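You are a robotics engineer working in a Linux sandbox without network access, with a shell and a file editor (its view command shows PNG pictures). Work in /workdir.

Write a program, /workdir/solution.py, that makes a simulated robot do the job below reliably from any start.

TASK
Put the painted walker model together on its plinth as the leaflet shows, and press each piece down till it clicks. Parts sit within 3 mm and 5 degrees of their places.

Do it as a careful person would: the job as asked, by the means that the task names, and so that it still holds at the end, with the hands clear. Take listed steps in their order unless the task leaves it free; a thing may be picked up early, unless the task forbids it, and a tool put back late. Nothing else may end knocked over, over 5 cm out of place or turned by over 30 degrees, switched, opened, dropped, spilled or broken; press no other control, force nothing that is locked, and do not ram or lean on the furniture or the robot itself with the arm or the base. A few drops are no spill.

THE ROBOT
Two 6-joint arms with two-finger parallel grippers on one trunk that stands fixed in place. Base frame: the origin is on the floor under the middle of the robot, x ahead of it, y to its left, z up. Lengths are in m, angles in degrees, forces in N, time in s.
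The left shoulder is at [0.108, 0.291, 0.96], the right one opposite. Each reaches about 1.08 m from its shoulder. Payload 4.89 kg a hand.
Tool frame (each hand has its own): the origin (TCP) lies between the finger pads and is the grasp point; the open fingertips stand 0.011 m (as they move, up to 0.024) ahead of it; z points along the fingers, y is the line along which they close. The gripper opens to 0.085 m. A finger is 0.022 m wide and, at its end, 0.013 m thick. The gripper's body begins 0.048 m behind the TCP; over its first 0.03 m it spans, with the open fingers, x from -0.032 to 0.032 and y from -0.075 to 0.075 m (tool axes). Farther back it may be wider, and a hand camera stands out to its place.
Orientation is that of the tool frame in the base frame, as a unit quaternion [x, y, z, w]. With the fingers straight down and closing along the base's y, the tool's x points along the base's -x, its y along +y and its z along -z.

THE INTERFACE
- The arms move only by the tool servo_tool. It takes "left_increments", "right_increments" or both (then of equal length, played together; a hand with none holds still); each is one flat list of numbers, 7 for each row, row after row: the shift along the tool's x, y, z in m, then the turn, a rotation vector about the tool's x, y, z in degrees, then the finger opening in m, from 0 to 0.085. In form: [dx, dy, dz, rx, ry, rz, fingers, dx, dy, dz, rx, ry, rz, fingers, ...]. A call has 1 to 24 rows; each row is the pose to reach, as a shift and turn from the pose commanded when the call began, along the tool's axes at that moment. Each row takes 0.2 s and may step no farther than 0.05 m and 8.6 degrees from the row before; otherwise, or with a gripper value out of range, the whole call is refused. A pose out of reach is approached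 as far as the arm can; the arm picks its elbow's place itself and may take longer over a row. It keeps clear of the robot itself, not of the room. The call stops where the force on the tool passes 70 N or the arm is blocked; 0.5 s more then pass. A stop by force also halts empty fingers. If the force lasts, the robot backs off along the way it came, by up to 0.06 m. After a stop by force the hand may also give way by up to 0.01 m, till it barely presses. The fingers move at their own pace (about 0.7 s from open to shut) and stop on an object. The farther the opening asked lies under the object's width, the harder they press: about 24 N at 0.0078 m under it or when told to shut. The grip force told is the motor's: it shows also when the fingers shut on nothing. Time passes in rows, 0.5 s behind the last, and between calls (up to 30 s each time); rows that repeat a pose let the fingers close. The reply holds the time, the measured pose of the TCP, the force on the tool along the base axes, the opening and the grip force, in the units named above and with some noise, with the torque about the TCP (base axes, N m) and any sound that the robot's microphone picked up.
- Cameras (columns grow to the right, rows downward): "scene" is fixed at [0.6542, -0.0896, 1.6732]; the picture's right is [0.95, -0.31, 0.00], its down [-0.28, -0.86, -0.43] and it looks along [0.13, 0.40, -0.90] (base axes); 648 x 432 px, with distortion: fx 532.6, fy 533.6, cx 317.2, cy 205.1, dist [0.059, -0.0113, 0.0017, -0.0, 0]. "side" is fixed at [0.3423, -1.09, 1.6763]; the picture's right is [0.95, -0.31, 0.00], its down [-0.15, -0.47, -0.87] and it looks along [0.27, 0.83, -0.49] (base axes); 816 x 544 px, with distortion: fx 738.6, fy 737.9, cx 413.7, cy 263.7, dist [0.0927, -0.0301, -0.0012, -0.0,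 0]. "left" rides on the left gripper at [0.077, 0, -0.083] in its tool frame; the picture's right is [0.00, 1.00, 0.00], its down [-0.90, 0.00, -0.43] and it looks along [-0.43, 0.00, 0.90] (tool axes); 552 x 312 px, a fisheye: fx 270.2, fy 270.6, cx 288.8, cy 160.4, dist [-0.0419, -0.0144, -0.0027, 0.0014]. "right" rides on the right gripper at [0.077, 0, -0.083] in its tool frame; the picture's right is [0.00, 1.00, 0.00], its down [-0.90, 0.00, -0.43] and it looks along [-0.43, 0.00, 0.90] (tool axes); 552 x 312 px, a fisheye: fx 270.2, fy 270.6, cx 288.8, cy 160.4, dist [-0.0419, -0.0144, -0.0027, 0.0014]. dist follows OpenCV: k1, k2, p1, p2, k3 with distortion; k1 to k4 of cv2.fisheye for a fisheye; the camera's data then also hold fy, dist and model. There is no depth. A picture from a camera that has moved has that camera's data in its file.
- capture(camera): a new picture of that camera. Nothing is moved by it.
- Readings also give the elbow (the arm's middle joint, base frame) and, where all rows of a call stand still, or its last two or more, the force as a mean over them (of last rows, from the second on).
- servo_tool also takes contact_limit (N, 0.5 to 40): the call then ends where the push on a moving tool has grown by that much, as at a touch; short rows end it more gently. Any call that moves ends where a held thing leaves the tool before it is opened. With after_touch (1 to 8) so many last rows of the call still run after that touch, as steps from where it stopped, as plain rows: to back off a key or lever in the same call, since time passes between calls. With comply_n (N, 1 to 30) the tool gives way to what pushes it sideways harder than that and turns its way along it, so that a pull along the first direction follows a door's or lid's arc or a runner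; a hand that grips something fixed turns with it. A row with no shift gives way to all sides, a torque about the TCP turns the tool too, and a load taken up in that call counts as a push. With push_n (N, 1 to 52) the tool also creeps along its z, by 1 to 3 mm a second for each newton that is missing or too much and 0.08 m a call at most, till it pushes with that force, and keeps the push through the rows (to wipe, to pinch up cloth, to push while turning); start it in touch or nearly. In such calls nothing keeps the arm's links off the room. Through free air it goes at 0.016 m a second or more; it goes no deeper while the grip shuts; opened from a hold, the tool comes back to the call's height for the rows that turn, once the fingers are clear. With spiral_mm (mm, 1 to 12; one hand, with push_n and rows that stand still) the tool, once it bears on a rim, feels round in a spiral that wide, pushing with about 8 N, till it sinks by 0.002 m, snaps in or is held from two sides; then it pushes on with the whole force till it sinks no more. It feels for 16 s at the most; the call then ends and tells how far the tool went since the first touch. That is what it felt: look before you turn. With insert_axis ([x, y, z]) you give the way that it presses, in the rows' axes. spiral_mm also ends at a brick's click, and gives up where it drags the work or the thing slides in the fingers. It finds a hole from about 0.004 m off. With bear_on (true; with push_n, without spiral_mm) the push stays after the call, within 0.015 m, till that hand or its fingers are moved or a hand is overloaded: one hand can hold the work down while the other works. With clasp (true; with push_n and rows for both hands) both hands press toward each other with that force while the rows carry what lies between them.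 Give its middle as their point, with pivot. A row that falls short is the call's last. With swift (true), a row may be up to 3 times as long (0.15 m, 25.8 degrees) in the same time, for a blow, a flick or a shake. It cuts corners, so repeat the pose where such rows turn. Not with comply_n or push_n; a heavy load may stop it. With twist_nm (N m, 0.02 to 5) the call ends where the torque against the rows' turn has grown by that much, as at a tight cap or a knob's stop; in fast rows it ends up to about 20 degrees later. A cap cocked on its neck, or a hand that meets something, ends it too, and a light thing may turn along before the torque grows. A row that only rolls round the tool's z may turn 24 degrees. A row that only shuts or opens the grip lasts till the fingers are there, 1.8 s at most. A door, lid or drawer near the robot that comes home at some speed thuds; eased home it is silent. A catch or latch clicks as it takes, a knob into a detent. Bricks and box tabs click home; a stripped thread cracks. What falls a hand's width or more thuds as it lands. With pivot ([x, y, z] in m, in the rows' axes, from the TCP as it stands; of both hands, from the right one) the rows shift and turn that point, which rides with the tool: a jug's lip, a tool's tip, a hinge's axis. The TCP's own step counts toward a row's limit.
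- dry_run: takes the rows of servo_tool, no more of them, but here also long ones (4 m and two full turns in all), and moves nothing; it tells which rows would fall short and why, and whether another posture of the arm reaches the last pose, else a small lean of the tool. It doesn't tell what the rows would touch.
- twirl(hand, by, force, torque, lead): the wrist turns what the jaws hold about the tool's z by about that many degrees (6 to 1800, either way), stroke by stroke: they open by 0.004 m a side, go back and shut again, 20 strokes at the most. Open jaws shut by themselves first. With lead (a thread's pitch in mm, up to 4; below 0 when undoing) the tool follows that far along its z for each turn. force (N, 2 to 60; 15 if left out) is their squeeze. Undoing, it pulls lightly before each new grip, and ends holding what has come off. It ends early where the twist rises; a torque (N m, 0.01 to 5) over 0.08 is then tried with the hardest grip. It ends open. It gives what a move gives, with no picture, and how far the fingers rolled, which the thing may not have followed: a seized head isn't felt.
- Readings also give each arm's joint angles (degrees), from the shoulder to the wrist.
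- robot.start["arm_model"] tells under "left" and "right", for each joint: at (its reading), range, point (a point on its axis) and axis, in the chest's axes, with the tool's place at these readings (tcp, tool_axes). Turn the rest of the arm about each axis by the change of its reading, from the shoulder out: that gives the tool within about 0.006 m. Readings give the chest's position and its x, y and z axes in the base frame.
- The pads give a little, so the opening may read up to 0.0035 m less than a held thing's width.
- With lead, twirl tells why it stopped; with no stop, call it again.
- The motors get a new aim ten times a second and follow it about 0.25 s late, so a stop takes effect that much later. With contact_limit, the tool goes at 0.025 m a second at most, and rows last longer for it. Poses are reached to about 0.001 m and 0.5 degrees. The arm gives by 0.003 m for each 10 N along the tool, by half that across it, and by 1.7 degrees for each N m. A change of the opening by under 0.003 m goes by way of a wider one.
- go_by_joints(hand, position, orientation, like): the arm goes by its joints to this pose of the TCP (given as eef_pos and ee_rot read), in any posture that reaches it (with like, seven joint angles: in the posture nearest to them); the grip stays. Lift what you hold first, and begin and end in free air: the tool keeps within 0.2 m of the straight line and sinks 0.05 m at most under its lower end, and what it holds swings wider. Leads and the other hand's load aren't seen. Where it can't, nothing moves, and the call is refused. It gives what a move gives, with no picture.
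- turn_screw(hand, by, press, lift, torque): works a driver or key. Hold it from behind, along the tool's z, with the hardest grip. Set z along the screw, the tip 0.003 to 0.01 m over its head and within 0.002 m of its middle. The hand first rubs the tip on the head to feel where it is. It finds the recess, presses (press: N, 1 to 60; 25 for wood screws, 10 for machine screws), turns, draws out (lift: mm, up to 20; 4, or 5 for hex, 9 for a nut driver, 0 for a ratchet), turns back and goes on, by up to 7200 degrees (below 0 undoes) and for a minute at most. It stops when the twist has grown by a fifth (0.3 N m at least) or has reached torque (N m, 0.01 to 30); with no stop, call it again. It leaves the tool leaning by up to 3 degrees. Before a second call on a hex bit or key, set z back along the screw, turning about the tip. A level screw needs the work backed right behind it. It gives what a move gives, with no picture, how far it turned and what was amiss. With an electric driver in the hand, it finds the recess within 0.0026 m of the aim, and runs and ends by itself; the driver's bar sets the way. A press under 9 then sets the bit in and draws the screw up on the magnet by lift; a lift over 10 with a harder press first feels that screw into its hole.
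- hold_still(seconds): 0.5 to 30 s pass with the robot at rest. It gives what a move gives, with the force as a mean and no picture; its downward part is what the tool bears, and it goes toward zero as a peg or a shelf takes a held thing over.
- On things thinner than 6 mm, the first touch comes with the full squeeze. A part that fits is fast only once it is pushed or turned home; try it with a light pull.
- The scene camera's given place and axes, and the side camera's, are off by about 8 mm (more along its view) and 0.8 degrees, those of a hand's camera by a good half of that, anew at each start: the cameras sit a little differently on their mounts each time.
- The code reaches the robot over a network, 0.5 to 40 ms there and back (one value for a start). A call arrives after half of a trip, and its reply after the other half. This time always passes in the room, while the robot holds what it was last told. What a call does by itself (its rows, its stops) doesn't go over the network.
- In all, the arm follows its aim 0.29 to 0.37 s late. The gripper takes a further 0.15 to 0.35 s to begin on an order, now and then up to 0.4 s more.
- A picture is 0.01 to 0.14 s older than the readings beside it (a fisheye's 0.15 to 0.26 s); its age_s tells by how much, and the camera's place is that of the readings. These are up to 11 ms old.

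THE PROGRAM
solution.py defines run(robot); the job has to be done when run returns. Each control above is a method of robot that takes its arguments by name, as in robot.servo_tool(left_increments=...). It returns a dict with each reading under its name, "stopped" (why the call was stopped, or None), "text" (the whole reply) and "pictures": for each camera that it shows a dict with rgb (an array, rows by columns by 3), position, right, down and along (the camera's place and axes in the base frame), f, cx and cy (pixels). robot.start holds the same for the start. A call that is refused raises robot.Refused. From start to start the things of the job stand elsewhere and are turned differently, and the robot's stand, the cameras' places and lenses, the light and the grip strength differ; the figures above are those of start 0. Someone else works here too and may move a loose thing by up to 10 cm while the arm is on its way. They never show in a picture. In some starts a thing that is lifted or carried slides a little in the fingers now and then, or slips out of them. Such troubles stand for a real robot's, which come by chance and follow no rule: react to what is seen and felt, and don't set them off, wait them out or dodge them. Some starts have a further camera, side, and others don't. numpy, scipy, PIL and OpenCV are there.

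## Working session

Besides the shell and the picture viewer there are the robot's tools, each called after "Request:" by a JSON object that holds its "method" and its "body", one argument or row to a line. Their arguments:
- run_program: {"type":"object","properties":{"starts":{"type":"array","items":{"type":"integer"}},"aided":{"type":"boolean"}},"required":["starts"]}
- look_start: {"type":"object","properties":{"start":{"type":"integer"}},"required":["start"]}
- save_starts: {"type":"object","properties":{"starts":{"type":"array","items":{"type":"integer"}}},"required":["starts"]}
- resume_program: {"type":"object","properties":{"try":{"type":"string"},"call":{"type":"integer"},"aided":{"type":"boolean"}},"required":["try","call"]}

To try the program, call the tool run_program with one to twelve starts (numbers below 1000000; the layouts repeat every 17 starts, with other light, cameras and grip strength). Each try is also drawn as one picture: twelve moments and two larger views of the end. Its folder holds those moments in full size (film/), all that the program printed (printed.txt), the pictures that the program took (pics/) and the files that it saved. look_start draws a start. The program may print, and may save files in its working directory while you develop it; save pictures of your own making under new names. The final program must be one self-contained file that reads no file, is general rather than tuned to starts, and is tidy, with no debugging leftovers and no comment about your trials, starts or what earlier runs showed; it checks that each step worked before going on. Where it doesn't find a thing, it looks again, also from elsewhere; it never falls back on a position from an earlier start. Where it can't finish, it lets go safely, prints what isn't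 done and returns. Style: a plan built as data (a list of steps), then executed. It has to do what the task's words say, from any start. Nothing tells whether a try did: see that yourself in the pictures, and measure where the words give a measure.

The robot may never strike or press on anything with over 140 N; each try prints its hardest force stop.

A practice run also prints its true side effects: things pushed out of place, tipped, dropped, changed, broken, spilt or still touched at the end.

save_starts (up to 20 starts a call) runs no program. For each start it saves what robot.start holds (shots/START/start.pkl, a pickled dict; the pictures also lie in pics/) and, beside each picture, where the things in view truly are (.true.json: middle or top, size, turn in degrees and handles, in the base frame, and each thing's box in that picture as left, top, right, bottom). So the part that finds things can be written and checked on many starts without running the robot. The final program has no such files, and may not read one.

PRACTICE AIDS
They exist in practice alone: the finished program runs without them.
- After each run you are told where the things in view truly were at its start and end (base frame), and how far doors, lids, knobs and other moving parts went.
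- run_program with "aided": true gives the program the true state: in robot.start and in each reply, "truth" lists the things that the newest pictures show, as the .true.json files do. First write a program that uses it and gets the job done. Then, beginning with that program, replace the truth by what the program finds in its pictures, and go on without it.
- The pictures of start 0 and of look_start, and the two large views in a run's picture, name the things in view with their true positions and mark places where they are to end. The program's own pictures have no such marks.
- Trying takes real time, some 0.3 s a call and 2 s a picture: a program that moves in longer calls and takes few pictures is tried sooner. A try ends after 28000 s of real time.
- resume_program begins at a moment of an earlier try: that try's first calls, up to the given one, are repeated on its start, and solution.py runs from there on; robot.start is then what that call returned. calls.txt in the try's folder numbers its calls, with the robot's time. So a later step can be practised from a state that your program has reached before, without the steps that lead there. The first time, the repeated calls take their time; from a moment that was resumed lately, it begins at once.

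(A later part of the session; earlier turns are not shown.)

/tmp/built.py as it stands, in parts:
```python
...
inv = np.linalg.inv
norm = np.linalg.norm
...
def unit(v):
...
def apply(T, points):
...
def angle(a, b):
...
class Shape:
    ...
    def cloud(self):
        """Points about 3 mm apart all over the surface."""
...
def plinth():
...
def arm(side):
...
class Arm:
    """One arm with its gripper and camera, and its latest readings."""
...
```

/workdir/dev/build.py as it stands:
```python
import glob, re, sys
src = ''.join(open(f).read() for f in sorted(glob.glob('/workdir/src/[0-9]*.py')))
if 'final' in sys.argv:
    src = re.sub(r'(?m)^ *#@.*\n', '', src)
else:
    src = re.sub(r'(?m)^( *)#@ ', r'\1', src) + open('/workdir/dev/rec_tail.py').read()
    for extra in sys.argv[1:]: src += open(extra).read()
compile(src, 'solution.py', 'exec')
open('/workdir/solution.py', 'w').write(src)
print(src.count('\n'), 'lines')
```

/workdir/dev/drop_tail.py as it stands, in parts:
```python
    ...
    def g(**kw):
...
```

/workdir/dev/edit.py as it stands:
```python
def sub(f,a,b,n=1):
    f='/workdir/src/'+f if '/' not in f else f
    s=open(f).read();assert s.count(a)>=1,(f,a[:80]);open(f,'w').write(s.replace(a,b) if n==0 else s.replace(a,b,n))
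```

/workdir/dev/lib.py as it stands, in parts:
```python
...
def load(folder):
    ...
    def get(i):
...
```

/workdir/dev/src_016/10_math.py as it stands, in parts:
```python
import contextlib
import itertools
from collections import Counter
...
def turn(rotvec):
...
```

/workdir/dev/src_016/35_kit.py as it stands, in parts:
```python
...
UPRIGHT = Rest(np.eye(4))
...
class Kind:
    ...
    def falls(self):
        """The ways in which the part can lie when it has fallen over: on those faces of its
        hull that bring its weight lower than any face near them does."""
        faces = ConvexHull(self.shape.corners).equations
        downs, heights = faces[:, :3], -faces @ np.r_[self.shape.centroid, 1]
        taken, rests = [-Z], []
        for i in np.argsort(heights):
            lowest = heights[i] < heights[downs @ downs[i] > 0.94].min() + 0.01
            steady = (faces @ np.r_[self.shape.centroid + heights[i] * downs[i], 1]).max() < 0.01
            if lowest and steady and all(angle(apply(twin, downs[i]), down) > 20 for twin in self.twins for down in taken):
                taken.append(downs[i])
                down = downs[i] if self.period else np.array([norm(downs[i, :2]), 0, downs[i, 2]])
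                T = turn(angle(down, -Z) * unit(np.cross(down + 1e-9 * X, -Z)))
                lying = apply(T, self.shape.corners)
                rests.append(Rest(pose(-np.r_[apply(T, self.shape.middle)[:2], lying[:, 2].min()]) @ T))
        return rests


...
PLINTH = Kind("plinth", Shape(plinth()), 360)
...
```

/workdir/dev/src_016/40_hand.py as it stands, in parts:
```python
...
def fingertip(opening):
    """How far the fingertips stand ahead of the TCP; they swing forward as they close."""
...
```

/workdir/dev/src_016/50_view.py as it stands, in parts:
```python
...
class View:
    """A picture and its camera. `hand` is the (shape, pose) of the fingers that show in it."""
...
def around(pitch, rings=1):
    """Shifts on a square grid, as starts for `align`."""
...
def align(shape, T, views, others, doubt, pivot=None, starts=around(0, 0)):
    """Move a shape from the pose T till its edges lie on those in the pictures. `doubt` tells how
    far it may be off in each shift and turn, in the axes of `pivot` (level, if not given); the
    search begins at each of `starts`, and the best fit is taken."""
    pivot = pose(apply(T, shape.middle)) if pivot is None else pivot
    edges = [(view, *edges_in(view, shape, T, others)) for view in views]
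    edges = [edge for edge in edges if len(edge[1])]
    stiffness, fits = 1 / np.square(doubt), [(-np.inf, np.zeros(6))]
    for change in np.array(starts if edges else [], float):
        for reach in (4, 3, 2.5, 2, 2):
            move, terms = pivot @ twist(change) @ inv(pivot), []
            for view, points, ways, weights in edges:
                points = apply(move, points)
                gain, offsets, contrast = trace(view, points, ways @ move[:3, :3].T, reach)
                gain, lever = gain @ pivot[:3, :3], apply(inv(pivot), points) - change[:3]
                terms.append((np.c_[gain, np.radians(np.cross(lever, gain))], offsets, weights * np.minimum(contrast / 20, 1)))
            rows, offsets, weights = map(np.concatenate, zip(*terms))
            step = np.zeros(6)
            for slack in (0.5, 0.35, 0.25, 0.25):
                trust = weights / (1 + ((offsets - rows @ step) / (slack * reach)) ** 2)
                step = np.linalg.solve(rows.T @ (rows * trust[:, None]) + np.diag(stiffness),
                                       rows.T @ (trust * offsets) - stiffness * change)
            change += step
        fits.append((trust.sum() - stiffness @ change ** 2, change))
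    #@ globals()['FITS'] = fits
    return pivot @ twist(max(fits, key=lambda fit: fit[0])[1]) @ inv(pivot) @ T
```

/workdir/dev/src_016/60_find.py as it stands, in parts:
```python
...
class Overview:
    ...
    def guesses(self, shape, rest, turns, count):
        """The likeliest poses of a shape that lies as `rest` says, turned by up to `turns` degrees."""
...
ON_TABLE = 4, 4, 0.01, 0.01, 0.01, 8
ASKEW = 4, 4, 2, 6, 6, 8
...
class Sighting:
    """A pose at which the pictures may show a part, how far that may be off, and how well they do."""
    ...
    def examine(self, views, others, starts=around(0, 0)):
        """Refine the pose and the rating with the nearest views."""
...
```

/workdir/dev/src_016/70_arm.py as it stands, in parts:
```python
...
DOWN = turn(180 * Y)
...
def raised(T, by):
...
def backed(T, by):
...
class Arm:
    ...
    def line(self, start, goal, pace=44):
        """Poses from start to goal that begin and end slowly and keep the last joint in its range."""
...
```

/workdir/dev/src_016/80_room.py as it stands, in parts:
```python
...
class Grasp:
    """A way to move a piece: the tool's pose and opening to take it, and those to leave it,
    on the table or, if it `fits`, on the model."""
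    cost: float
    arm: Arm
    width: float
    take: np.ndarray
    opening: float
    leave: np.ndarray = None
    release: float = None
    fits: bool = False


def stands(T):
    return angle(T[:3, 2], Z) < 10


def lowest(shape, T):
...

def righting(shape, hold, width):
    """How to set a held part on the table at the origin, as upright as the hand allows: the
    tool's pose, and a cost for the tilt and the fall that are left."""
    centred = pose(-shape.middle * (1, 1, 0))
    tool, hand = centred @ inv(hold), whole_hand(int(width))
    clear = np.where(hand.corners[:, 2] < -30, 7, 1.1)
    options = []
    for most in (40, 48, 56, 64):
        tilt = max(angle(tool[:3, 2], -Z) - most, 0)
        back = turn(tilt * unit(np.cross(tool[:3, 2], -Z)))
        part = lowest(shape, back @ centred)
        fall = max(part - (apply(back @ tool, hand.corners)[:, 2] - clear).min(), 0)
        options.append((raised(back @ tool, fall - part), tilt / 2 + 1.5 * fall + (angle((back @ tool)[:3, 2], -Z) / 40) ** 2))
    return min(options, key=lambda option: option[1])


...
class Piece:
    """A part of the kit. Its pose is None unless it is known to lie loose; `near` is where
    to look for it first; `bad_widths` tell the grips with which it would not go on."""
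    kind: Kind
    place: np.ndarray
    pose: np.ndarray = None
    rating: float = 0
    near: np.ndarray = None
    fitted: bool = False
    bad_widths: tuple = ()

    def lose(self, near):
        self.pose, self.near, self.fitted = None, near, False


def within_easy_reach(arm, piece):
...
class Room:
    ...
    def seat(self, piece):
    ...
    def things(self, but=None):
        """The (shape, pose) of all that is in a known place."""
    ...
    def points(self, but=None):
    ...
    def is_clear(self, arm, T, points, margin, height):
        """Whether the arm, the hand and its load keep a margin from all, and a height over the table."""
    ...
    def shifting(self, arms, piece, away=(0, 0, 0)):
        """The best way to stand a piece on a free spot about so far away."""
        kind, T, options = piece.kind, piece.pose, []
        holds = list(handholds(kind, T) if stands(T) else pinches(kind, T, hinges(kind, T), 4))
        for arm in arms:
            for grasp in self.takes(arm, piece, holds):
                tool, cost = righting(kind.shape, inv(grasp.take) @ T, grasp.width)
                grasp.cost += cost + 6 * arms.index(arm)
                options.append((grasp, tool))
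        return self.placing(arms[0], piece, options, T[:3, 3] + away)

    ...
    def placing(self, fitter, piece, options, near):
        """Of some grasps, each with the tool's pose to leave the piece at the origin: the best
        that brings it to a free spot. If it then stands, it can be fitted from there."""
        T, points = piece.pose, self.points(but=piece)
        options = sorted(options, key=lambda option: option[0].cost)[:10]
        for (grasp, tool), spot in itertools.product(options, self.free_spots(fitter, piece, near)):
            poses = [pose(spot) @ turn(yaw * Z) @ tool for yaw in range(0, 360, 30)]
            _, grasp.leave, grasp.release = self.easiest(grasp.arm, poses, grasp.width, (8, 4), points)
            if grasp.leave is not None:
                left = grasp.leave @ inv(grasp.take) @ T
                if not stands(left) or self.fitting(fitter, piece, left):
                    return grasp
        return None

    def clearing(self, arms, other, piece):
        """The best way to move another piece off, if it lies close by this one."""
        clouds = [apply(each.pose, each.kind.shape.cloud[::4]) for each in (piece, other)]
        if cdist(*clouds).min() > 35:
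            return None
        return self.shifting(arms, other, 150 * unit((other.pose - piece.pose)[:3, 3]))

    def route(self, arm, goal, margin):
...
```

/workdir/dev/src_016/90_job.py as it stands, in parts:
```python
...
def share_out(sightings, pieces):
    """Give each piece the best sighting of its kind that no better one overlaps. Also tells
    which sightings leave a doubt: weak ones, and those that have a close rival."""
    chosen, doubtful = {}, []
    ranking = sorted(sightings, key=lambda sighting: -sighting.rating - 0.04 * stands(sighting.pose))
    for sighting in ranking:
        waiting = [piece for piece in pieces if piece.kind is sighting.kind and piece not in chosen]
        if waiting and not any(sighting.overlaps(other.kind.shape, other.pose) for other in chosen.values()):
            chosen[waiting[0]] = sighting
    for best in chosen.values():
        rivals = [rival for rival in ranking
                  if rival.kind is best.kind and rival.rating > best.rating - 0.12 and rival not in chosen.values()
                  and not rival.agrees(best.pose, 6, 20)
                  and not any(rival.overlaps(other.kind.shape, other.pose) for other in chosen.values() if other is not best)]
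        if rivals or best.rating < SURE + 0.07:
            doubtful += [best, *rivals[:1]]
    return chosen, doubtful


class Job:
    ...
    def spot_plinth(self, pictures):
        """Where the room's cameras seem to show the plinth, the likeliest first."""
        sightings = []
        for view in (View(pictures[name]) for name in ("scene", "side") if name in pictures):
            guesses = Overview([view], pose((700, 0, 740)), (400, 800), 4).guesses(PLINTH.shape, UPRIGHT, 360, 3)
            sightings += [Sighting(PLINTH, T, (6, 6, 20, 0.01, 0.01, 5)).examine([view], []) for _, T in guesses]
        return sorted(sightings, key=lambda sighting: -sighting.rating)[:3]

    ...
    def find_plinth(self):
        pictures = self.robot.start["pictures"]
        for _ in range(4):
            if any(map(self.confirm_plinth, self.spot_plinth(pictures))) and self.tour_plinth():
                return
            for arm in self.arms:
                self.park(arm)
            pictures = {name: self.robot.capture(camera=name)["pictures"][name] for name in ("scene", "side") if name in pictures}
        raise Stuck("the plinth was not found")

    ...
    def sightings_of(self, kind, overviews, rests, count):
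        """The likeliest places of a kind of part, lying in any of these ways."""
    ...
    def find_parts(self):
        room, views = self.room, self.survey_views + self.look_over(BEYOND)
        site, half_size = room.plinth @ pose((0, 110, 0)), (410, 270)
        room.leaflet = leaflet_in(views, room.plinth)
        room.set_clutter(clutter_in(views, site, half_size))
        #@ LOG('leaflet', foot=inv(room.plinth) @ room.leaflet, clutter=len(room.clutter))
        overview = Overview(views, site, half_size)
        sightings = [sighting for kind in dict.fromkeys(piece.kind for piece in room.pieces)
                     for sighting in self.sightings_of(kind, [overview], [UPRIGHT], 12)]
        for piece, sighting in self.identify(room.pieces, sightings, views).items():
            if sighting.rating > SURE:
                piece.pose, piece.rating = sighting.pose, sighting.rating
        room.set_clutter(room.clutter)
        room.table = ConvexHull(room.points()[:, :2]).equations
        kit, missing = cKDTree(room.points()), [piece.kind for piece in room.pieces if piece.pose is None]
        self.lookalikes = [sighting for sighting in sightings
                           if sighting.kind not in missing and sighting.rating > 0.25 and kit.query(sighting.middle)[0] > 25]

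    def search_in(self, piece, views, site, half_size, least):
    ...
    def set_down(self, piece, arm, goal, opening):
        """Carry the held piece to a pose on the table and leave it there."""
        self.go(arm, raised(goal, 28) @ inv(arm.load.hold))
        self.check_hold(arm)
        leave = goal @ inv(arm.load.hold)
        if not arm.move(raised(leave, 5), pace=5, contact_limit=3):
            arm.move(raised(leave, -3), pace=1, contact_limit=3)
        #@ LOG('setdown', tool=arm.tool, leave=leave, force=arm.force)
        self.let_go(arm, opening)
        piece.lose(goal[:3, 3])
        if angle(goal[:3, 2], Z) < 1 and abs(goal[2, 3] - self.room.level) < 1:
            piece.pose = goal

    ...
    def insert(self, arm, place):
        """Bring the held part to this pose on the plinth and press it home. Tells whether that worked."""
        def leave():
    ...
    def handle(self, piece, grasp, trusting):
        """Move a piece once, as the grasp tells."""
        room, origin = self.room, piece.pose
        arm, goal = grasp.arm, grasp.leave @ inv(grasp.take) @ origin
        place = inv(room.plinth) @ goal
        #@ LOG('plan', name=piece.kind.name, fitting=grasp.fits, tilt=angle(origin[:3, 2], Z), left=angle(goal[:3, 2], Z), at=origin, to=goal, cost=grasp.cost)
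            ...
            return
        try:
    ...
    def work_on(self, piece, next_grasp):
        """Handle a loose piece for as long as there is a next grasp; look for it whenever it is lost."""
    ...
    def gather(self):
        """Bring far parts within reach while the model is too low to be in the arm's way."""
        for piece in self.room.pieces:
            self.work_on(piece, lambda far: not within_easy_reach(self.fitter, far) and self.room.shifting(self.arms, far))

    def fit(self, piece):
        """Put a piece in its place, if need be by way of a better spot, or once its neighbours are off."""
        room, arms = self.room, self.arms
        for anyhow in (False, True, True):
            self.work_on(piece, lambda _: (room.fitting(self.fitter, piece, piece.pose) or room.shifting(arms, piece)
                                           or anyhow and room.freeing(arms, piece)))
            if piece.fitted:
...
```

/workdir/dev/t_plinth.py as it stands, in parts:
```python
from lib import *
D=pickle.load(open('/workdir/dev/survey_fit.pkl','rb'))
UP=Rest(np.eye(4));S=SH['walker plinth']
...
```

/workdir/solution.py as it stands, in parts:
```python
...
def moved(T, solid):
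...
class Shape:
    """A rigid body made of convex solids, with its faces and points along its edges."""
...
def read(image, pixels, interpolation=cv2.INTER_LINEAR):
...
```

```bash
cd /workdir/dev; export OMP_NUM_THREADS=1 OPENBLAS_NUM_THREADS=1; cat > /tmp/e.py <<'E'
import sys; sys.path.insert(0,'/workdir/dev')
from edit import sub
sub('80_room.py','''def righting(shape, hold, width):
    """How to set a held part on the table at the origin, as upright as the hand allows: the
    tool's pose, and a cost for the tilt and the fall that are left."""''','''def righting(shape, hold, width, tumbles):
    """How to set a held part on the table at the origin, as upright as the hand allows: the
    tool's pose, and a cost for the tilt and the fall that are left. The hand leans farther
    for a part that has tumbled back before."""''')
sub('80_room.py','for most in (40, 48, 56, 64):','for most in np.array((40, 48, 56, 64)) + 16 * (tumbles % 3):')
sub('80_room.py','inv(grasp.take) @ T, grasp.width)','inv(grasp.take) @ T, grasp.width, piece.tumbles)')
sub('80_room.py','''`bad_widths` tell the grips with which it would not go on."""''','''`bad_widths` tell the grips with which it would not go on, and
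    `tumbles` how often it was let go aslant."""''')
sub('80_room.py','''    bad_widths: tuple = ()
''','''    bad_widths: tuple = ()
    tumbles: int = 0
''')
sub('80_room.py','''        clouds = [apply(each.pose, each.kind.shape.cloud[::4]) for each in (piece, other)]
        if cdist(*clouds).min() > 35:
            return None
        return self.shifting(arms, other, 150 * unit((other.pose - piece.pose)[:3, 3]))
''','''        def gap(T):
            return cdist(apply(piece.pose, piece.kind.shape.cloud[::4]), apply(T, other.kind.shape.cloud[::4])).min()

        grasp = gap(other.pose) < 35 and self.shifting(arms, other, 150 * unit((other.pose - piece.pose)[:3, 3]))
        return grasp if grasp and gap(grasp.carried(other.pose)) > gap(other.pose) + 10 else None
''')
sub('80_room.py','''    fits: bool = False

''','''    fits: bool = False

    def carried(self, T):
        """Where a part is left that was taken at T."""
        return self.leave @ inv(self.take) @ T

''')
sub('80_room.py','left = grasp.leave @ inv(grasp.take) @ T','left = grasp.carried(T)')
sub('90_job.py','grasp.arm, grasp.leave @ inv(grasp.take) @ origin','grasp.arm, grasp.carried(origin)')
sub('90_job.py','''        piece.lose(goal[:3, 3])
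        if angle(goal''','''        piece.lose(goal[:3, 3])
        piece.tumbles += not stands(goal)
        if angle(goal''')
E
python3 /tmp/e.py
cat > state.py <<'E'
"""a Room and Arms rebuilt from a run's events (no pictures needed)"""
from lib import *
class Fake:
    def __init__(s,start): s.start=start
def state(folder,upto=1e9):
    log=pickle.load(open('/workdir/runs/'+folder+'/log.pkl','rb'));E=pickle.load(open('/workdir/runs/'+folder+'/events.pkl','rb'))
    room=Room();arms=[Arm(Fake(log[0][2]),s) for s in('left','right')];first=True;planned=False;cur=None
    for w,i,d in E:
        if i>upto:break
        if w=='calibrated' and first: first=False;arms.sort(key=lambda a:a.side!=d['side'])
        if w in('calibrated','model','refound') and d.get('rating',1)>.3: room.plinth=d['plinth']
        if w=='leaflet': room.leaflet=room.plinth@d['foot']
        if w=='found' and not planned: next(p for p in room.pieces if p.kind.name==d['name'] and p.pose is None).pose=d['pose']
        elif w=='found': cur.pose=d['pose']
        if w=='plan':
            if not planned: room.table=ConvexHull(room.points()[:,:2]).equations
            planned=True;c=[p for p in room.pieces if p.kind.name==d['name'] and not p.fitted]
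            cur=min(c,key=lambda p:1e6 if p.pose is None else norm((p.pose-d['at'])[:3,3]));last=d
        if w=='setdown': cur.pose=last['to']
        if w=='fitted': cur.fitted=True;cur.pose=None
    return room,arms,cur
E
cat > t_dome.py <<'E'
from state import *
for upto in(759,795,861):
  room,arms,p=state('016_start58',upto)
  for p.tumbles in range(3):
    t=time.time();g=room.shifting(arms,p)
    if g: U=g.carried(p.pose);print(upto,p.tumbles,g.arm.side,'take %.0f leave %.0f left %.0f fall %.0f cost %.0f'%(angle(g.take[:3,2],-Z),angle(g.leave[:3,2],-Z),angle(U[:3,2],Z),lowest(p.kind.shape,U)-room.level,g.cost),'%.1fs'%(time.time()-t))
    else: print(upto,p.tumbles,None)
E
timeout 500 python3 t_dome.py
```

```text
759 0 left take 43 leave 64 left 65 fall 0 cost 38 17.8s
759 1 left take 43 leave 64 left 65 fall 0 cost 38 18.8s
759 2 left take 43 leave 72 left 57 fall 14 cost 56 22.5s
795 0 left take 43 leave 64 left 73 fall 1 cost 45 29.5s
795 1 left take 43 leave 64 left 73 fall 1 cost 45 26.4s
795 2 left take 43 leave 72 left 65 fall 17 cost 65 27.1s
861 0 left take 43 leave 64 left 73 fall 1 cost 45 23.2s
861 1 left take 43 leave 64 left 73 fall 1 cost 45 26.4s
861 2 left take 43 leave 72 left 65 fall 17 cost 65 24.8s
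```

```bash
cd /workdir/dev; export OMP_NUM_THREADS=1 OPENBLAS_NUM_THREADS=1; python3 -c "
from edit import sub
sub('80_room.py','+ 16 * (tumbles % 3)','+ 20 * (tumbles % 3)')"; timeout 300 python3 t_dome.py | grep ' 2 '; python3 build.py final; awk 'length>120{print FNR": "length": "$0}' ../solution.py | cut -c1-170; python3 -m pyflakes ../solution.py 2>&1 | head; python3 - <<'E'
import ast,re
s=open('/workdir/solution.py').read();t=ast.parse(s)
names=[n.name for n in ast.walk(t) if isinstance(n,(ast.FunctionDef,ast.ClassDef))]+[x.id for n in t.body if isinstance(n,ast.Assign) for g in n.targets for x in ast.walk(g) if isinstance(x,ast.Name)]
print([n for n in names if len(re.findall(r'\b'+n+r'\b',s))<2])
print(re.findall(r'\n\n\n\n.*',s))
E
```

```text
759 2 left take 43 leave 80 left 49 fall 31 cost 78 24.7s
795 2 left take 43 leave 80 left 57 fall 33 cost 86 27.9s
861 2 left take 43 leave 80 left 57 fall 33 cost 86 26.5s
1740 lines
330: 123:             if lowest and steady and all(angle(apply(twin, downs[i]), down) > 20 for twin in self.twins for down in taken):
619: 127:                 terms.append((np.c_[gain, np.radians(np.cross(lever, gain))], offsets, weights * np.minimum(contrast / 20, 1)))
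750: 131:             colour = np.exp(sum(np.log(0.05 + matched[paint] / amount) * amount for paint, amount in amounts.items()) / len(spots))
829: 123:         blue = np.where(read(view.free, pixels, cv2.INTER_NEAREST), np.log(read(view.smooth, pixels)[..., 2] + 20), np.nan)
918: 128:         return self.shoulder + np.r_[np.linspace(elbow, first, 12), np.linspace(first, middle, 5), np.linspace(middle, last, 4)]
1031: 124:             hold = backed(pads @ turn((grip.bearing - 90 + flip) * Z) @ turn(lean * Y) @ DOWN, fingertip(grip.width) - bite)
1032: 133:             yield [T @ twin @ hold for twin in kind.twins], grip.width, abs(lean) / 12 + 2 * kind.grips.index(grip) + 2 * (bite == 4)
1066: 133:             yield [tool], high - low, abs(lean) / 24 + vague + max(askew - 4, 0) + norm(apply(inv(tips), centroid)[::2] + (0, 8)) / 5
1082: 127:         options.append((raised(back @ tool, fall - part), tilt / 2 + 1.5 * fall + (angle((back @ tool)[:3, 2], -Z) / 40) ** 2))
1115: 124:     return Shape(PLINTH.shape.solids + [moved(piece.place, solid) for piece in pieces for solid in piece.kind.shape.solids])
1294: 122:             if all(self.is_clear(arm, T, points, margin, margin + 11) for T in (first, last, *arm.line(first, last, 20))):
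1304: 121: PLINTH_TOUR = (0, 5, 220), (-50, 45, 190), (-100, 25, 220), (-150, 5, 190), (50, 25, 190), (100, 10, 220), (150, 35, 190)
1335: 126:                   and not any(rival.overlaps(other.kind.shape, other.pose) for other in chosen.values() if other is not best)]
1417: 121:         poses = [align(PLINTH.shape, site @ turn(yaw * Z), views, [], ON_TABLE, starts=around(4, 2)) for yaw in (0, 180)]
1431: 130:             pictures = {name: self.robot.capture(camera=name)["pictures"][name] for name in ("scene", "side") if name in pictures}
1450: 130:             poses = [align(room.model, T, views, [], ON_TABLE, starts=around(4)) for T in [room.plinth] + [T for _, T in guesses]]
1474: 138:         likely = (Sighting(kind, T, ON_TABLE if rest is UPRIGHT else ASKEW) for score, rest, T in guesses if score > 0.25 * guesses[0][0])
1508: 125:                            if sighting.kind not in missing and sighting.rating > 0.25 and kit.query(sighting.middle)[0] > 25]
1514: 122:         sightings = self.sightings_of(kind, overviews, [UPRIGHT], 16) + self.sightings_of(kind, overviews, kind.falls, 24)
1515: 124:         sightings += [Sighting(kind, raised(room.seat(piece), z), ASKEW).examine(views, room.things()) for z in (0, 3.5, 7)]
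1571: 122:         T = align(load.shape, arm.tool @ load.taken, [view], self.room.things(), (0.4, 0.4, 4, 0.7, 2, 1.5), pads, slides)
1681: 123:             self.work_on(piece, lambda far: not within_easy_reach(self.fitter, far) and self.room.shifting(self.arms, far))
python3.13: No module named pyflakes
['run']
['\n\n\n\n@dataclass(frozen=True)', '\n\n\n\n@cache']
```

```bash
cd /workdir/dev; export OMP_NUM_THREADS=1 OPENBLAS_NUM_THREADS=1; cat > /tmp/e.py <<'E'
import sys; sys.path.insert(0,'/workdir/dev')
from edit import sub
sub('10_math.py','import contextlib\n','''"""Put the walker model together on its plinth.

The parts are known by their shapes and paints. One hand's camera is trued on the plinth, and
then finds them on the table. Each is taken in the leaflet's order, aimed by that camera, pressed
down till it clicks, and looked at. A part that has moved, slipped or fallen is looked for again.
The plan, a list of steps, stands at the end of this file.
"""

import contextlib
''')
sub('35_kit.py','''            if lowest and steady and all(angle(apply(twin, downs[i]), down) > 20 for twin in self.twins for down in taken):
''','''            alike = (angle(apply(twin, downs[i]), down) <= 20 for twin in self.twins for down in taken)
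            if deepest and steady and not any(alike):
''')
sub('35_kit.py','lowest = heights[i]','deepest = heights[i]')
sub('50_view.py','''                terms.append((np.c_[gain, np.radians(np.cross(lever, gain))], offsets, weights * np.minimum(contrast / 20, 1)))
''','''                rows = np.c_[gain, np.radians(np.cross(lever, gain))]
                terms.append((rows, offsets, weights * np.minimum(contrast / 20, 1)))
''')
sub('50_view.py',"    #@ globals()['FITS'] = fits\n",'')
sub('60_find.py','''            colour = np.exp(sum(np.log(0.05 + matched[paint] / amount) * amount for paint, amount in amounts.items()) / len(spots))
''','''            logs = (np.log(0.05 + matched[paint] / amount) * amount for paint, amount in amounts.items())
            colour = np.exp(sum(logs) / len(spots))
''')
sub('60_find.py','''        blue = np.where(read(view.free, pixels, cv2.INTER_NEAREST), np.log(read(view.smooth, pixels)[..., 2] + 20), np.nan)
''','''        blue = np.log(read(view.smooth, pixels)[..., 2] + 20)
        blue[read(view.free, pixels, cv2.INTER_NEAREST) == 0] = np.nan
''')
sub('70_arm.py','''        return self.shoulder + np.r_[np.linspace(elbow, first, 12), np.linspace(first, middle, 5), np.linspace(middle, last, 4)]
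''','''        links = np.linspace(elbow, first, 12), np.linspace(first, middle, 5), np.linspace(middle, last, 4)
        return self.shoulder + np.concatenate(links)
''')
sub('80_room.py','''            hold = backed(pads @ turn((grip.bearing - 90 + flip) * Z) @ turn(lean * Y) @ DOWN, fingertip(grip.width) - bite)
            yield [T @ twin @ hold for twin in kind.twins], grip.width, abs(lean) / 12 + 2 * kind.grips.index(grip) + 2 * (bite == 4)
''','''            axes = turn((grip.bearing - 90 + flip) * Z) @ turn(lean * Y) @ DOWN
            hold = backed(pads @ axes, fingertip(grip.width) - bite)
            cost = abs(lean) / 12 + 2 * kind.grips.index(grip) + 2 * (bite == 4)
            yield [T @ twin @ hold for twin in kind.twins], grip.width, cost
''')
sub('80_room.py','''            yield [tool], high - low, abs(lean) / 24 + vague + max(askew - 4, 0) + norm(apply(inv(tips), centroid)[::2] + (0, 8)) / 5
''','''            lever = norm(apply(inv(tips), centroid)[::2] + (0, 8))
            yield [tool], high - low, abs(lean) / 24 + vague + max(askew - 4, 0) + lever / 5
''')
sub('80_room.py','''        options.append((raised(back @ tool, fall - part), tilt / 2 + 1.5 * fall + (angle((back @ tool)[:3, 2], -Z) / 40) ** 2))
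''','''        cost = tilt / 2 + 1.5 * fall + (angle((back @ tool)[:3, 2], -Z) / 40) ** 2
        options.append((raised(back @ tool, fall - part), cost))
''')
sub('80_room.py','''    return Shape(PLINTH.shape.solids + [moved(piece.place, solid) for piece in pieces for solid in piece.kind.shape.solids])
''','''    solids = [moved(piece.place, solid) for piece in pieces for solid in piece.kind.shape.solids]
    return Shape(PLINTH.shape.solids + solids)
''')
sub('80_room.py','''            if all(self.is_clear(arm, T, points, margin, margin + 11) for T in (first, last, *arm.line(first, last, 20))):
''','''            way = first, last, *arm.line(first, last, 20)
            if all(self.is_clear(arm, T, points, margin, margin + 11) for T in way):
''')
sub('90_job.py','''PLINTH_TOUR = (0, 5, 220), (-50, 45, 190), (-100, 25, 220), (-150, 5, 190), (50, 25, 190), (100, 10, 220), (150, 35, 190)
''','''PLINTH_TOUR = ((0, 5, 220), (-50, 45, 190), (-100, 25, 220), (-150, 5, 190),
               (50, 25, 190), (100, 10, 220), (150, 35, 190))
''')
sub('90_job.py','''    for best in chosen.values():
        rivals''','''    for best in chosen.values():
        others = [other for other in chosen.values() if other is not best]
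        rivals''')
sub('90_job.py','other.pose) for other in chosen.values() if other is not best)]','other.pose) for other in others)]')
sub('90_job.py','''        poses = [align(PLINTH.shape, site @ turn(yaw * Z), views, [], ON_TABLE, starts=around(4, 2)) for yaw in (0, 180)]
''','''        poses = [align(PLINTH.shape, T, views, [], ON_TABLE, starts=around(4, 2)) for T in (site, site @ turn(180 * Z))]
''')
sub('90_job.py','''        sightings = []
        for view in (View(pictures[name]) for name in ("scene", "side") if name in pictures):
''','''        sightings = []
        for view in map(View, pictures):
''')
sub('90_job.py','''        pictures = self.robot.start["pictures"]
        for _ in range(4):
''','''        cameras = [name for name in ("scene", "side") if name in self.robot.start["pictures"]]
        pictures = [self.robot.start["pictures"][name] for name in cameras]
        for _ in range(4):
''')
sub('90_job.py','''{name: self.robot.capture(camera=name)["pictures"][name] for name in ("scene", "side") if name in pictures}''','''[self.robot.capture(camera=name)["pictures"][name] for name in cameras]''')
sub('90_job.py','''            poses = [align(room.model, T, views, [], ON_TABLE, starts=around(4)) for T in [room.plinth] + [T for _, T in guesses]]
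''','''            poses = [room.plinth] + [T for _, T in guesses]
            poses = [align(room.model, T, views, [], ON_TABLE, starts=around(4)) for T in poses]
''')
sub('90_job.py','''ON_TABLE if rest is UPRIGHT else ASKEW) for score, rest, T in guesses if score > 0.25 * guesses[0][0])
''','''ON_TABLE if rest is UPRIGHT else ASKEW)
                  for score, rest, T in guesses if score > 0.25 * guesses[0][0])
''')
sub('90_job.py','''        self.lookalikes = [sighting for sighting in sightings
                           if sighting.kind not in missing and sighting.rating > 0.25 and kit.query(sighting.middle)[0] > 25]
''','''        self.lookalikes = [sighting for sighting in sightings if sighting.kind not in missing
                           and sighting.rating > 0.25 and kit.query(sighting.middle)[0] > 25]
''')
sub('90_job.py','''        sightings = self.sightings_of(kind, overviews, [UPRIGHT], 16) + self.sightings_of(kind, overviews, kind.falls, 24)
        sightings += [Sighting(kind, raised(room.seat(piece), z), ASKEW).examine(views, room.things()) for z in (0, 3.5, 7)]
''','''        sightings = self.sightings_of(kind, overviews, [UPRIGHT], 16)
        sightings += self.sightings_of(kind, overviews, kind.falls, 24)
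        sightings += [Sighting(kind, raised(room.seat(piece), z), ASKEW).examine(views, room.things())
                      for z in (0, 3.5, 7)]
''')
sub('90_job.py','''        T = align(load.shape, arm.tool @ load.taken, [view], self.room.things(), (0.4, 0.4, 4, 0.7, 2, 1.5), pads, slides)
''','''        doubt = 0.4, 0.4, 4, 0.7, 2, 1.5
        T = align(load.shape, arm.tool @ load.taken, [view], self.room.things(), doubt, pads, slides)
''')
sub('90_job.py','''        for piece in self.room.pieces:
            self.work_on(piece, lambda far: not within_easy_reach(self.fitter, far) and self.room.shifting(self.arms, far))
''','''        room, arms = self.room, self.arms
        for piece in room.pieces:
            self.work_on(piece, lambda far: not within_easy_reach(self.fitter, far) and room.shifting(arms, far))
''')
sub('40_hand.py','\n\n\n\n@cache','\n\n\n@cache')
E
python3 /tmp/e.py; python3 - <<'E'
import glob
fs=sorted(glob.glob('/workdir/src/[0-9]*.py'))
for k,f in enumerate(fs):
    s=open(f).read().strip('\n')+'\n'
    open(f,'w').write(('\n\n' if k else '')+s)
E
python3 build.py final; awk 'length>120{print FNR": "length": "$0}' ../solution.py | cut -c1-170; grep -c '' ../solution.py; python3 - <<'E'
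import re
s=open('/workdir/solution.py').read()
print(re.findall(r'\n\n\n\n.*',s), re.findall(r'[^\n]\n\n# ---.*\n.*',s)[:3])
E
cd /workdir; timeout 100 python3 -c "
import solution as s
print([len(k.falls) for k in (s.RED_DOME,s.DISH,s.POD,s.TORSO,s.RED_LEG)])"; rm -rf /workdir/__pycache__; cd dev; python3 build.py
```

```text
1769 lines
1769
[] []
[3, 3, 7, 9, 5]
1823 lines
```

Request:
{"method": "run_program", "body": {
  "starts": [68,69,70,71,72,73,74,75],
  "aided": false
}}

```text
start 68: the program ran to its end; ended at 668 s after 320 calls; force stops 0; side effects: none; picture: runs/017_start68/film.png
truly, at the start (base frame, m): walker plinth middle [0.717, 0.225, 0.763], turned -89.0 degrees; red leg middle [0.669, 0.335, 0.772], turned -179.0 degrees; yellow leg middle [0.692, 0.042, 0.772], turned -37.0 degrees; hip block middle [0.968, 0.401, 0.752], turned -32.0 degrees; green torso middle [0.941, 0.23, 0.762], turned -62.0 degrees; cream cockpit middle [0.769, 0.352, 0.756], turned -165.0 degrees; black engine middle [0.88, 0.043, 0.756], turned 163.0 degrees; copper exhaust pipe middle [0.795, 0.075, 0.759], turned 160.0 degrees; copper exhaust pipe middle [0.905, 0.144, 0.759], turned -112.0 degrees; drill arm middle [0.874, 0.483, 0.769], turned 127.0 degrees; red shoulder dome middle [0.83, 0.371, 0.748], turned -166.0 degrees; claw arm middle [0.838, 0.174, 0.769], turned -31.0 degrees; yellow shoulder dome middle [0.788, 0.01, 0.748], turned 114.0 degrees; white signal pod middle [0.849, 0.293, 0.751], turned -62.0 degrees; radar dish middle [0.73, 0.446, 0.75], turned -137.0 degrees; portcullis middle [0.735, -0.114, 0.767], turned -90.0 degrees
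truly, at the end (base frame, m): walker plinth middle [0.716, 0.224, 0.763], turned -89.0 degrees; red leg middle [0.714, 0.244, 0.795], turned -89.0 degrees; yellow leg middle [0.714, 0.204, 0.795], turned -88.0 degrees; hip block middle [0.717, 0.224, 0.833], turned -89.0 degrees; green torso middle [0.717, 0.224, 0.861], turned -88.0 degrees; cream cockpit middle [0.687, 0.223, 0.861], turned -89.0 degrees; black engine middle [0.746, 0.225, 0.861], turned 91.0 degrees; copper exhaust pipe middle [0.747, 0.213, 0.889], turned 86.0 degrees; copper exhaust pipe middle [0.746, 0.237, 0.889], turned -99.0 degrees; drill arm middle [0.694, 0.267, 0.85], turned -90.0 degrees; red shoulder dome middle [0.716, 0.268, 0.881], turned 93.0 degrees; claw arm middle [0.697, 0.18, 0.85], turned -90.0 degrees; yellow shoulder dome middle [0.719, 0.18, 0.881], turned 119.0 degrees; white signal pod middle [0.717, 0.224, 0.888], turned 91.0 degrees; radar dish middle [0.717, 0.224, 0.902], turned -107.0 degrees; extractor grille middle [0.3, 0.725, 0.827], turned 0.0 degrees

start 69: the program ran to its end; ended at 719 s after 343 calls; force stops 0; side effects: none; picture: runs/017_start69/film.png
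truly, at the start (base frame, m): walker plinth middle [0.754, 0.276, 0.763], turned -91.0 degrees; red leg middle [0.737, 0.436, 0.772], turned 37.0 degrees; yellow leg middle [0.996, 0.247, 0.772], turned 162.0 degrees; hip block middle [0.8, 0.58, 0.752], turned -33.0 degrees; green torso middle [0.892, 0.361, 0.762], turned 166.0 degrees; cream cockpit middle [0.834, 0.505, 0.756], turned 159.0 degrees; black engine middle [0.808, 0.142, 0.756], turned -90.0 degrees; copper exhaust pipe middle [0.709, 0.11, 0.759], turned -43.0 degrees; copper exhaust pipe middle [0.807, 0.386, 0.759], turned 168.0 degrees; drill arm middle [0.892, 0.071, 0.769], turned 80.0 degrees; red shoulder dome middle [0.979, 0.319, 0.748], turned -90.0 degrees; claw arm middle [0.873, 0.208, 0.769], turned 65.0 degrees; yellow shoulder dome middle [0.683, 0.169, 0.748], turned -12.0 degrees; white signal pod middle [0.742, 0.158, 0.751], turned -30.0 degrees; radar dish middle [0.762, 0.514, 0.75], turned -62.0 degrees; red thumb nut middle [0.422, 0.775, 0.824], turned 0.0 degrees
truly, at the end (base frame, m): walker plinth middle [0.752, 0.276, 0.763], turned -90.0 degrees; red leg middle [0.749, 0.296, 0.795], turned -89.0 degrees; yellow leg middle [0.749, 0.256, 0.795], turned -89.0 degrees; hip block middle [0.753, 0.276, 0.833], turned -90.0 degrees; green torso middle [0.752, 0.276, 0.861], turned -90.0 degrees; cream cockpit middle [0.722, 0.276, 0.861], turned -90.0 degrees; black engine middle [0.782, 0.276, 0.861], turned -90.0 degrees; copper exhaust pipe middle [0.782, 0.288, 0.889], turned -44.0 degrees; copper exhaust pipe middle [0.782, 0.264, 0.889], turned 79.0 degrees; drill arm middle [0.731, 0.32, 0.85], turned -91.0 degrees; red shoulder dome middle [0.753, 0.32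, 0.881], turned -178.0 degrees; claw arm middle [0.731, 0.232, 0.85], turned -90.0 degrees; yellow shoulder dome middle [0.753, 0.232, 0.881], turned -145.0 degrees; white signal pod middle [0.753, 0.276, 0.888], turned -91.0 degrees; radar dish middle [0.753, 0.276, 0.902], turned -151.0 degrees; red thumb nut middle [0.422, 0.775, 0.824], turned 0.0 degrees

start 70: the program ran to its end; ended at 1007 s after 464 calls; force stops 0; side effects: none; picture: runs/017_start70/film.png
truly, at the start (base frame, m): walker plinth middle [0.712, 0.275, 0.763], turned -90.0 degrees; red leg middle [0.665, 0.465, 0.772], turned -21.0 degrees; yellow leg middle [0.879, 0.07, 0.772], turned 154.0 degrees; hip block middle [0.904, 0.513, 0.752], turned 24.0 degrees; green torso middle [0.835, 0.294, 0.762], turned -94.0 degrees; cream cockpit middle [0.898, 0.126, 0.756], turned 145.0 degrees; black engine middle [0.709, 0.094, 0.756], turned -116.0 degrees; copper exhaust pipe middle [0.623, 0.267, 0.759], turned 8.0 degrees; copper exhaust pipe middle [0.913, 0.203, 0.759], turned -73.0 degrees; drill arm middle [0.829, 0.417, 0.769], turned -140.0 degrees; red shoulder dome middle [0.753, 0.483, 0.748], turned -54.0 degrees; claw arm middle [0.939, 0.259, 0.769], turned 86.0 degrees; yellow shoulder dome middle [0.825, 0.163, 0.748], turned -138.0 degrees; white signal pod middle [0.776, 0.05, 0.751], turned 175.0 degrees; radar dish middle [0.718, 0.405, 0.75], turned 52.0 degrees; round battlement middle [0.678, 0.01, 0.749], turned -90.0 degrees
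truly, at the end (base frame, m): walker plinth middle [0.71, 0.274, 0.763], turned -89.0 degrees; red leg middle [0.707, 0.294, 0.795], turned -90.0 degrees; yellow leg middle [0.708, 0.254, 0.795], turned -89.0 degrees; hip block middle [0.711, 0.274, 0.833], turned -89.0 degrees; green torso middle [0.71, 0.274, 0.861], turned -90.0 degrees; cream cockpit middle [0.68, 0.274, 0.861], turned -90.0 degrees; black engine middle [0.74, 0.274, 0.861], turned -90.0 degrees; copper exhaust pipe middle [0.74, 0.262, 0.889], turned 81.0 degrees; copper exhaust pipe middle [0.74, 0.286, 0.889], turned -11.0 degrees; drill arm middle [0.688, 0.317, 0.85], turned -90.0 degrees; red shoulder dome middle [0.711, 0.318, 0.881], turned 24.0 degrees; claw arm middle [0.69, 0.229, 0.85], turned -89.0 degrees; yellow shoulder dome middle [0.711, 0.23, 0.881], turned 148.0 degrees; white signal pod middle [0.711, 0.274, 0.888], turned -90.0 degrees; radar dish middle [0.711, 0.274, 0.902], turned 72.0 degrees; red thumb nut middle [0.372, 0.775, 0.824], turned 0.0 degrees

start 71: the program ran to its end; ended at 672 s after 321 calls; force stops 0; side effects: none; picture: runs/017_start71/film.png
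truly, at the start (base frame, m): walker plinth middle [0.711, 0.29, 0.763], turned -105.0 degrees; red leg middle [0.974, 0.297, 0.772], turned -22.0 degrees; yellow leg middle [0.971, 0.075, 0.772], turned -7.0 degrees; hip block middle [0.702, 0.459, 0.752], turned 32.0 degrees; green torso middle [0.863, 0.3, 0.762], turned -79.0 degrees; cream cockpit middle [0.88, 0.491, 0.756], turned -111.0 degrees; black engine middle [0.808, 0.105, 0.756], turned 94.0 degrees; copper exhaust pipe middle [0.736, 0.138, 0.759], turned -142.0 degrees; copper exhaust pipe middle [0.819, 0.162, 0.759], turned 68.0 degrees; drill arm middle [0.796, 0.445, 0.769], turned 93.0 degrees; red shoulder dome middle [0.972, 0.379, 0.748], turned 158.0 degrees; claw arm middle [0.931, 0.153, 0.769], turned 174.0 degrees; yellow shoulder dome middle [0.84, 0.213, 0.748], turned -153.0 degrees; white signal pod middle [0.653, 0.15, 0.751], turned 67.0 degrees; radar dish middle [0.75, 0.539, 0.75], turned -146.0 degrees; portcullis middle [0.735, -0.064, 0.767], turned -90.0 degrees
truly, at the end (base frame, m): walker plinth middle [0.708, 0.289, 0.763], turned -106.0 degrees; red leg middle [0.711, 0.309, 0.795], turned -106.0 degrees; yellow leg middle [0.7, 0.27, 0.795], turned -106.0 degrees; hip block middle [0.709, 0.289, 0.833], turned 74.0 degrees; green torso middle [0.708, 0.289, 0.861], turned -106.0 degrees; cream cockpit middle [0.679, 0.297, 0.861], turned -106.0 degrees; black engine middle [0.737, 0.281, 0.861], turned -106.0 degrees; copper exhaust pipe middle [0.733, 0.269, 0.889], turned -52.0 degrees; copper exhaust pipe middle [0.74, 0.292, 0.889], turned 81.0 degrees; drill arm middle [0.699, 0.337, 0.85], turned -106.0 degrees; red shoulder dome middle [0.721, 0.331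, 0.881], turned -127.0 degrees; claw arm middle [0.676, 0.252, 0.85], turned -106.0 degrees; yellow shoulder dome middle [0.696, 0.246, 0.881], turned -80.0 degrees; white signal pod middle [0.709, 0.289, 0.888], turned 74.0 degrees; radar dish middle [0.709, 0.289, 0.902], turned 135.0 degrees; red thumb nut middle [0.372, 0.775, 0.824], turned 0.0 degrees

start 72: the program ran to its end; ended at 700 s after 337 calls; force stops 0; side effects: none; picture: runs/017_start72/film.png
truly, at the start (base frame, m): walker plinth middle [0.799, 0.179, 0.763], turned -83.0 degrees; red leg middle [1.05, 0.266, 0.772], turned 152.0 degrees; yellow leg middle [0.945, -0.03, 0.772], turned 33.0 degrees; hip block middle [0.811, 0.366, 0.752], turned -41.0 degrees; green torso middle [0.937, 0.172, 0.762], turned 19.0 degrees; cream cockpit middle [0.753, 0.444, 0.756], turned 0.0 degrees; black engine middle [0.798, 0.041, 0.756], turned -168.0 degrees; copper exhaust pipe middle [0.864, 0.067, 0.759], turned -27.0 degrees; copper exhaust pipe middle [1.072, 0.218, 0.759], turned -33.0 degrees; drill arm middle [0.93, 0.314, 0.769], turned 141.0 degrees; red shoulder dome middle [0.943, 0.44, 0.748], turned 171.0 degrees; claw arm middle [0.928, 0.064, 0.769], turned -175.0 degrees; yellow shoulder dome middle [0.823, -0.022, 0.748], turned -133.0 degrees; white signal pod middle [0.766, -0.009, 0.751], turned -21.0 degrees; radar dish middle [0.742, 0.307, 0.75], turned -91.0 degrees; red thumb nut middle [0.472, 0.675, 0.824], turned 0.0 degrees
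truly, at the end (base frame, m): walker plinth middle [0.796, 0.179, 0.763], turned -83.0 degrees; red leg middle [0.792, 0.198, 0.795], turned -83.0 degrees; yellow leg middle [0.796, 0.159, 0.795], turned -83.0 degrees; hip block middle [0.798, 0.179, 0.833], turned -83.0 degrees; green torso middle [0.797, 0.179, 0.861], turned -83.0 degrees; cream cockpit middle [0.767, 0.175, 0.861], turned -83.0 degrees; black engine middle [0.826, 0.183, 0.861], turned 97.0 degrees; copper exhaust pipe middle [0.825, 0.194, 0.889], turned -14.0 degrees; copper exhaust pipe middle [0.828, 0.171, 0.889], turned -135.0 degrees; drill arm middle [0.77, 0.219, 0.85], turned -83.0 degrees; red shoulder dome middle [0.792, 0.222, 0.881], turned 81.0 degrees; claw arm middle [0.782, 0.133, 0.85], turned -83.0 degrees; yellow shoulder dome middle [0.803, 0.135, 0.881], turned 153.0 degrees; white signal pod middle [0.798, 0.179, 0.888], turned 97.0 degrees; radar dish middle [0.798, 0.179, 0.902], turned -151.0 degrees; cork holder middle [0.4, 0.675, 0.868], turned 0.0 degrees

start 73: the program ran to its end; ended at 737 s after 344 calls; force stops 0; side effects: none; picture: runs/017_start73/film.png
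truly, at the start (base frame, m): walker plinth middle [0.762, 0.275, 0.763], turned -90.0 degrees; red leg middle [0.946, 0.363, 0.772], turned 65.0 degrees; yellow leg middle [0.795, 0.136, 0.772], turned 15.0 degrees; hip block middle [0.735, 0.403, 0.752], turned -44.0 degrees; green torso middle [0.849, 0.421, 0.762], turned -32.0 degrees; cream cockpit middle [0.99, 0.491, 0.756], turned 103.0 degrees; black engine middle [1.016, 0.199, 0.756], turned -119.0 degrees; copper exhaust pipe middle [0.882, 0.139, 0.759], turned 4.0 degrees; copper exhaust pipe middle [0.682, 0.391, 0.759], turned -168.0 degrees; drill arm middle [0.727, 0.487, 0.769], turned 7.0 degrees; red shoulder dome middle [1.024, 0.413, 0.748], turned 107.0 degrees; claw arm middle [0.903, 0.246, 0.769], turned 115.0 degrees; yellow shoulder dome middle [0.879, 0.056, 0.748], turned -88.0 degrees; white signal pod middle [0.731, 0.091, 0.751], turned -150.0 degrees; radar dish middle [0.795, 0.558, 0.75], turned -83.0 degrees; round battlement middle [0.728, 0.01, 0.749], turned -90.0 degrees
truly, at the end (base frame, m): walker plinth middle [0.76, 0.277, 0.763], turned -91.0 degrees; red leg middle [0.758, 0.297, 0.795], turned -91.0 degrees; yellow leg middle [0.757, 0.257, 0.795], turned -92.0 degrees; hip block middle [0.761, 0.277, 0.833], turned -91.0 degrees; green torso middle [0.761, 0.277, 0.861], turned -90.0 degrees; cream cockpit middle [0.731, 0.277, 0.861], turned -91.0 degrees; black engine middle [0.79, 0.276, 0.861], turned 89.0 degrees; copper exhaust pipe middle [0.79, 0.288, 0.889], turned 14.0 degrees; copper exhaust pipe middle [0.79, 0.264, 0.889], turned 152.0 degrees; drill arm middle [0.739, 0.32, 0.85], turned -91.0 degrees; red shoulder dome middle [0.761, 0.32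, 0.881], turned 19.0 degrees; claw arm middle [0.739, 0.233, 0.85], turned -91.0 degrees; yellow shoulder dome middle [0.761, 0.232, 0.881], turned 177.0 degrees; white signal pod middle [0.761, 0.276, 0.888], turned -91.0 degrees; radar dish middle [0.761, 0.276, 0.902], turned -100.0 degrees; cork holder middle [0.35, 0.775, 0.868], turned 0.0 degrees

start 74: the program ran to its end; ended at 716 s after 355 calls; force stops 0; side effects: none; picture: runs/017_start74/film.png
truly, at the start (base frame, m): walker plinth middle [0.712, 0.271, 0.763], turned -84.0 degrees; red leg middle [0.889, 0.473, 0.772], turned -29.0 degrees; yellow leg middle [0.951, 0.07, 0.772], turned 91.0 degrees; hip block middle [0.806, 0.46, 0.752], turned 26.0 degrees; green torso middle [0.839, 0.299, 0.762], turned -92.0 degrees; cream cockpit middle [0.719, 0.393, 0.756], turned 154.0 degrees; black engine middle [0.676, 0.153, 0.756], turned -10.0 degrees; copper exhaust pipe middle [0.861, 0.211, 0.759], turned 90.0 degrees; copper exhaust pipe middle [0.822, 0.395, 0.759], turned -43.0 degrees; drill arm middle [0.688, 0.518, 0.769], turned -155.0 degrees; red shoulder dome middle [0.938, 0.414, 0.748], turned 18.0 degrees; claw arm middle [0.759, 0.118, 0.769], turned -90.0 degrees; yellow shoulder dome middle [0.842, 0.059, 0.748], turned 179.0 degrees; white signal pod middle [0.765, 0.06, 0.751], turned 166.0 degrees; radar dish middle [0.796, 0.577, 0.75], turned -100.0 degrees; portcullis middle [0.735, -0.064, 0.767], turned -90.0 degrees
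truly, at the end (base frame, m): walker plinth middle [0.71, 0.271, 0.763], turned -84.0 degrees; red leg middle [0.705, 0.291, 0.795], turned -85.0 degrees; yellow leg middle [0.709, 0.251, 0.795], turned -86.0 degrees; hip block middle [0.711, 0.271, 0.833], turned -85.0 degrees; green torso middle [0.71, 0.271, 0.861], turned -84.0 degrees; cream cockpit middle [0.68, 0.268, 0.861], turned -84.0 degrees; black engine middle [0.74, 0.274, 0.861], turned -84.0 degrees; copper exhaust pipe middle [0.738, 0.286, 0.889], turned 107.0 degrees; copper exhaust pipe middle [0.741, 0.262, 0.889], turned -135.0 degrees; drill arm middle [0.684, 0.312, 0.85], turned -84.0 degrees; red shoulder dome middle [0.706, 0.315, 0.881], turned -75.0 degrees; claw arm middle [0.694, 0.225, 0.85], turned -84.0 degrees; yellow shoulder dome middle [0.715, 0.227, 0.881], turned 104.0 degrees; white signal pod middle [0.711, 0.271, 0.888], turned -84.0 degrees; radar dish middle [0.711, 0.271, 0.902], turned -116.0 degrees; red thumb nut middle [0.372, 0.775, 0.824], turned 0.0 degrees

start 75: the program ran to its end; ended at 1402 s after 609 calls; force stops 0; side effects: none; picture: runs/017_start75/film.png
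truly, at the start (base frame, m): walker plinth middle [0.812, 0.175, 0.763], turned -90.0 degrees; red leg middle [0.894, 0.434, 0.772], turned -172.0 degrees; yellow leg middle [1.053, -0.021, 0.772], turned -85.0 degrees; hip block middle [0.808, 0.311, 0.752], turned 93.0 degrees; green torso middle [1.007, 0.173, 0.762], turned -18.0 degrees; cream cockpit middle [0.942, 0.384, 0.756], turned -137.0 degrees; black engine middle [0.757, 0.046, 0.756], turned 128.0 degrees; copper exhaust pipe middle [0.794, -0.042, 0.759], turned -102.0 degrees; copper exhaust pipe middle [0.862, -0.055, 0.759], turned 12.0 degrees; drill arm middle [0.948, 0.273, 0.769], turned -3.0 degrees; red shoulder dome middle [0.823, 0.038, 0.748], turned 0.0 degrees; claw arm middle [0.997, 0.046, 0.769], turned -27.0 degrees; yellow shoulder dome middle [0.878, -0.01, 0.748], turned -93.0 degrees; white signal pod middle [0.744, -0.023, 0.751], turned -152.0 degrees; radar dish middle [0.786, 0.39, 0.75], turned -177.0 degrees; round battlement middle [0.778, -0.09, 0.749], turned -90.0 degrees
truly, at the end (base frame, m): walker plinth middle [0.808, 0.175, 0.763], turned -90.0 degrees; red leg middle [0.806, 0.195, 0.795], turned -91.0 degrees; yellow leg middle [0.806, 0.155, 0.795], turned -90.0 degrees; hip block middle [0.809, 0.175, 0.833], turned 90.0 degrees; green torso middle [0.808, 0.175, 0.861], turned -90.0 degrees; cream cockpit middle [0.778, 0.175, 0.861], turned -90.0 degrees; black engine middle [0.838, 0.175, 0.861], turned 90.0 degrees; copper exhaust pipe middle [0.838, 0.187, 0.889], turned -129.0 degrees; copper exhaust pipe middle [0.838, 0.163, 0.889], turned 127.0 degrees; drill arm middle [0.786, 0.218, 0.85], turned -90.0 degrees; red shoulder dome middle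 [0.809, 0.219, 0.881], turned -48.0 degrees; claw arm middle [0.788, 0.131, 0.85], turned -90.0 degrees; yellow shoulder dome middle [0.809, 0.131, 0.881], turned 124.0 degrees; white signal pod middle [0.809, 0.175, 0.888], turned -90.0 degrees; radar dish middle [0.809, 0.175, 0.902], turned -147.0 degrees; spray turntable middle [0.4, 0.675, 0.843], turned 0.0 degrees
```

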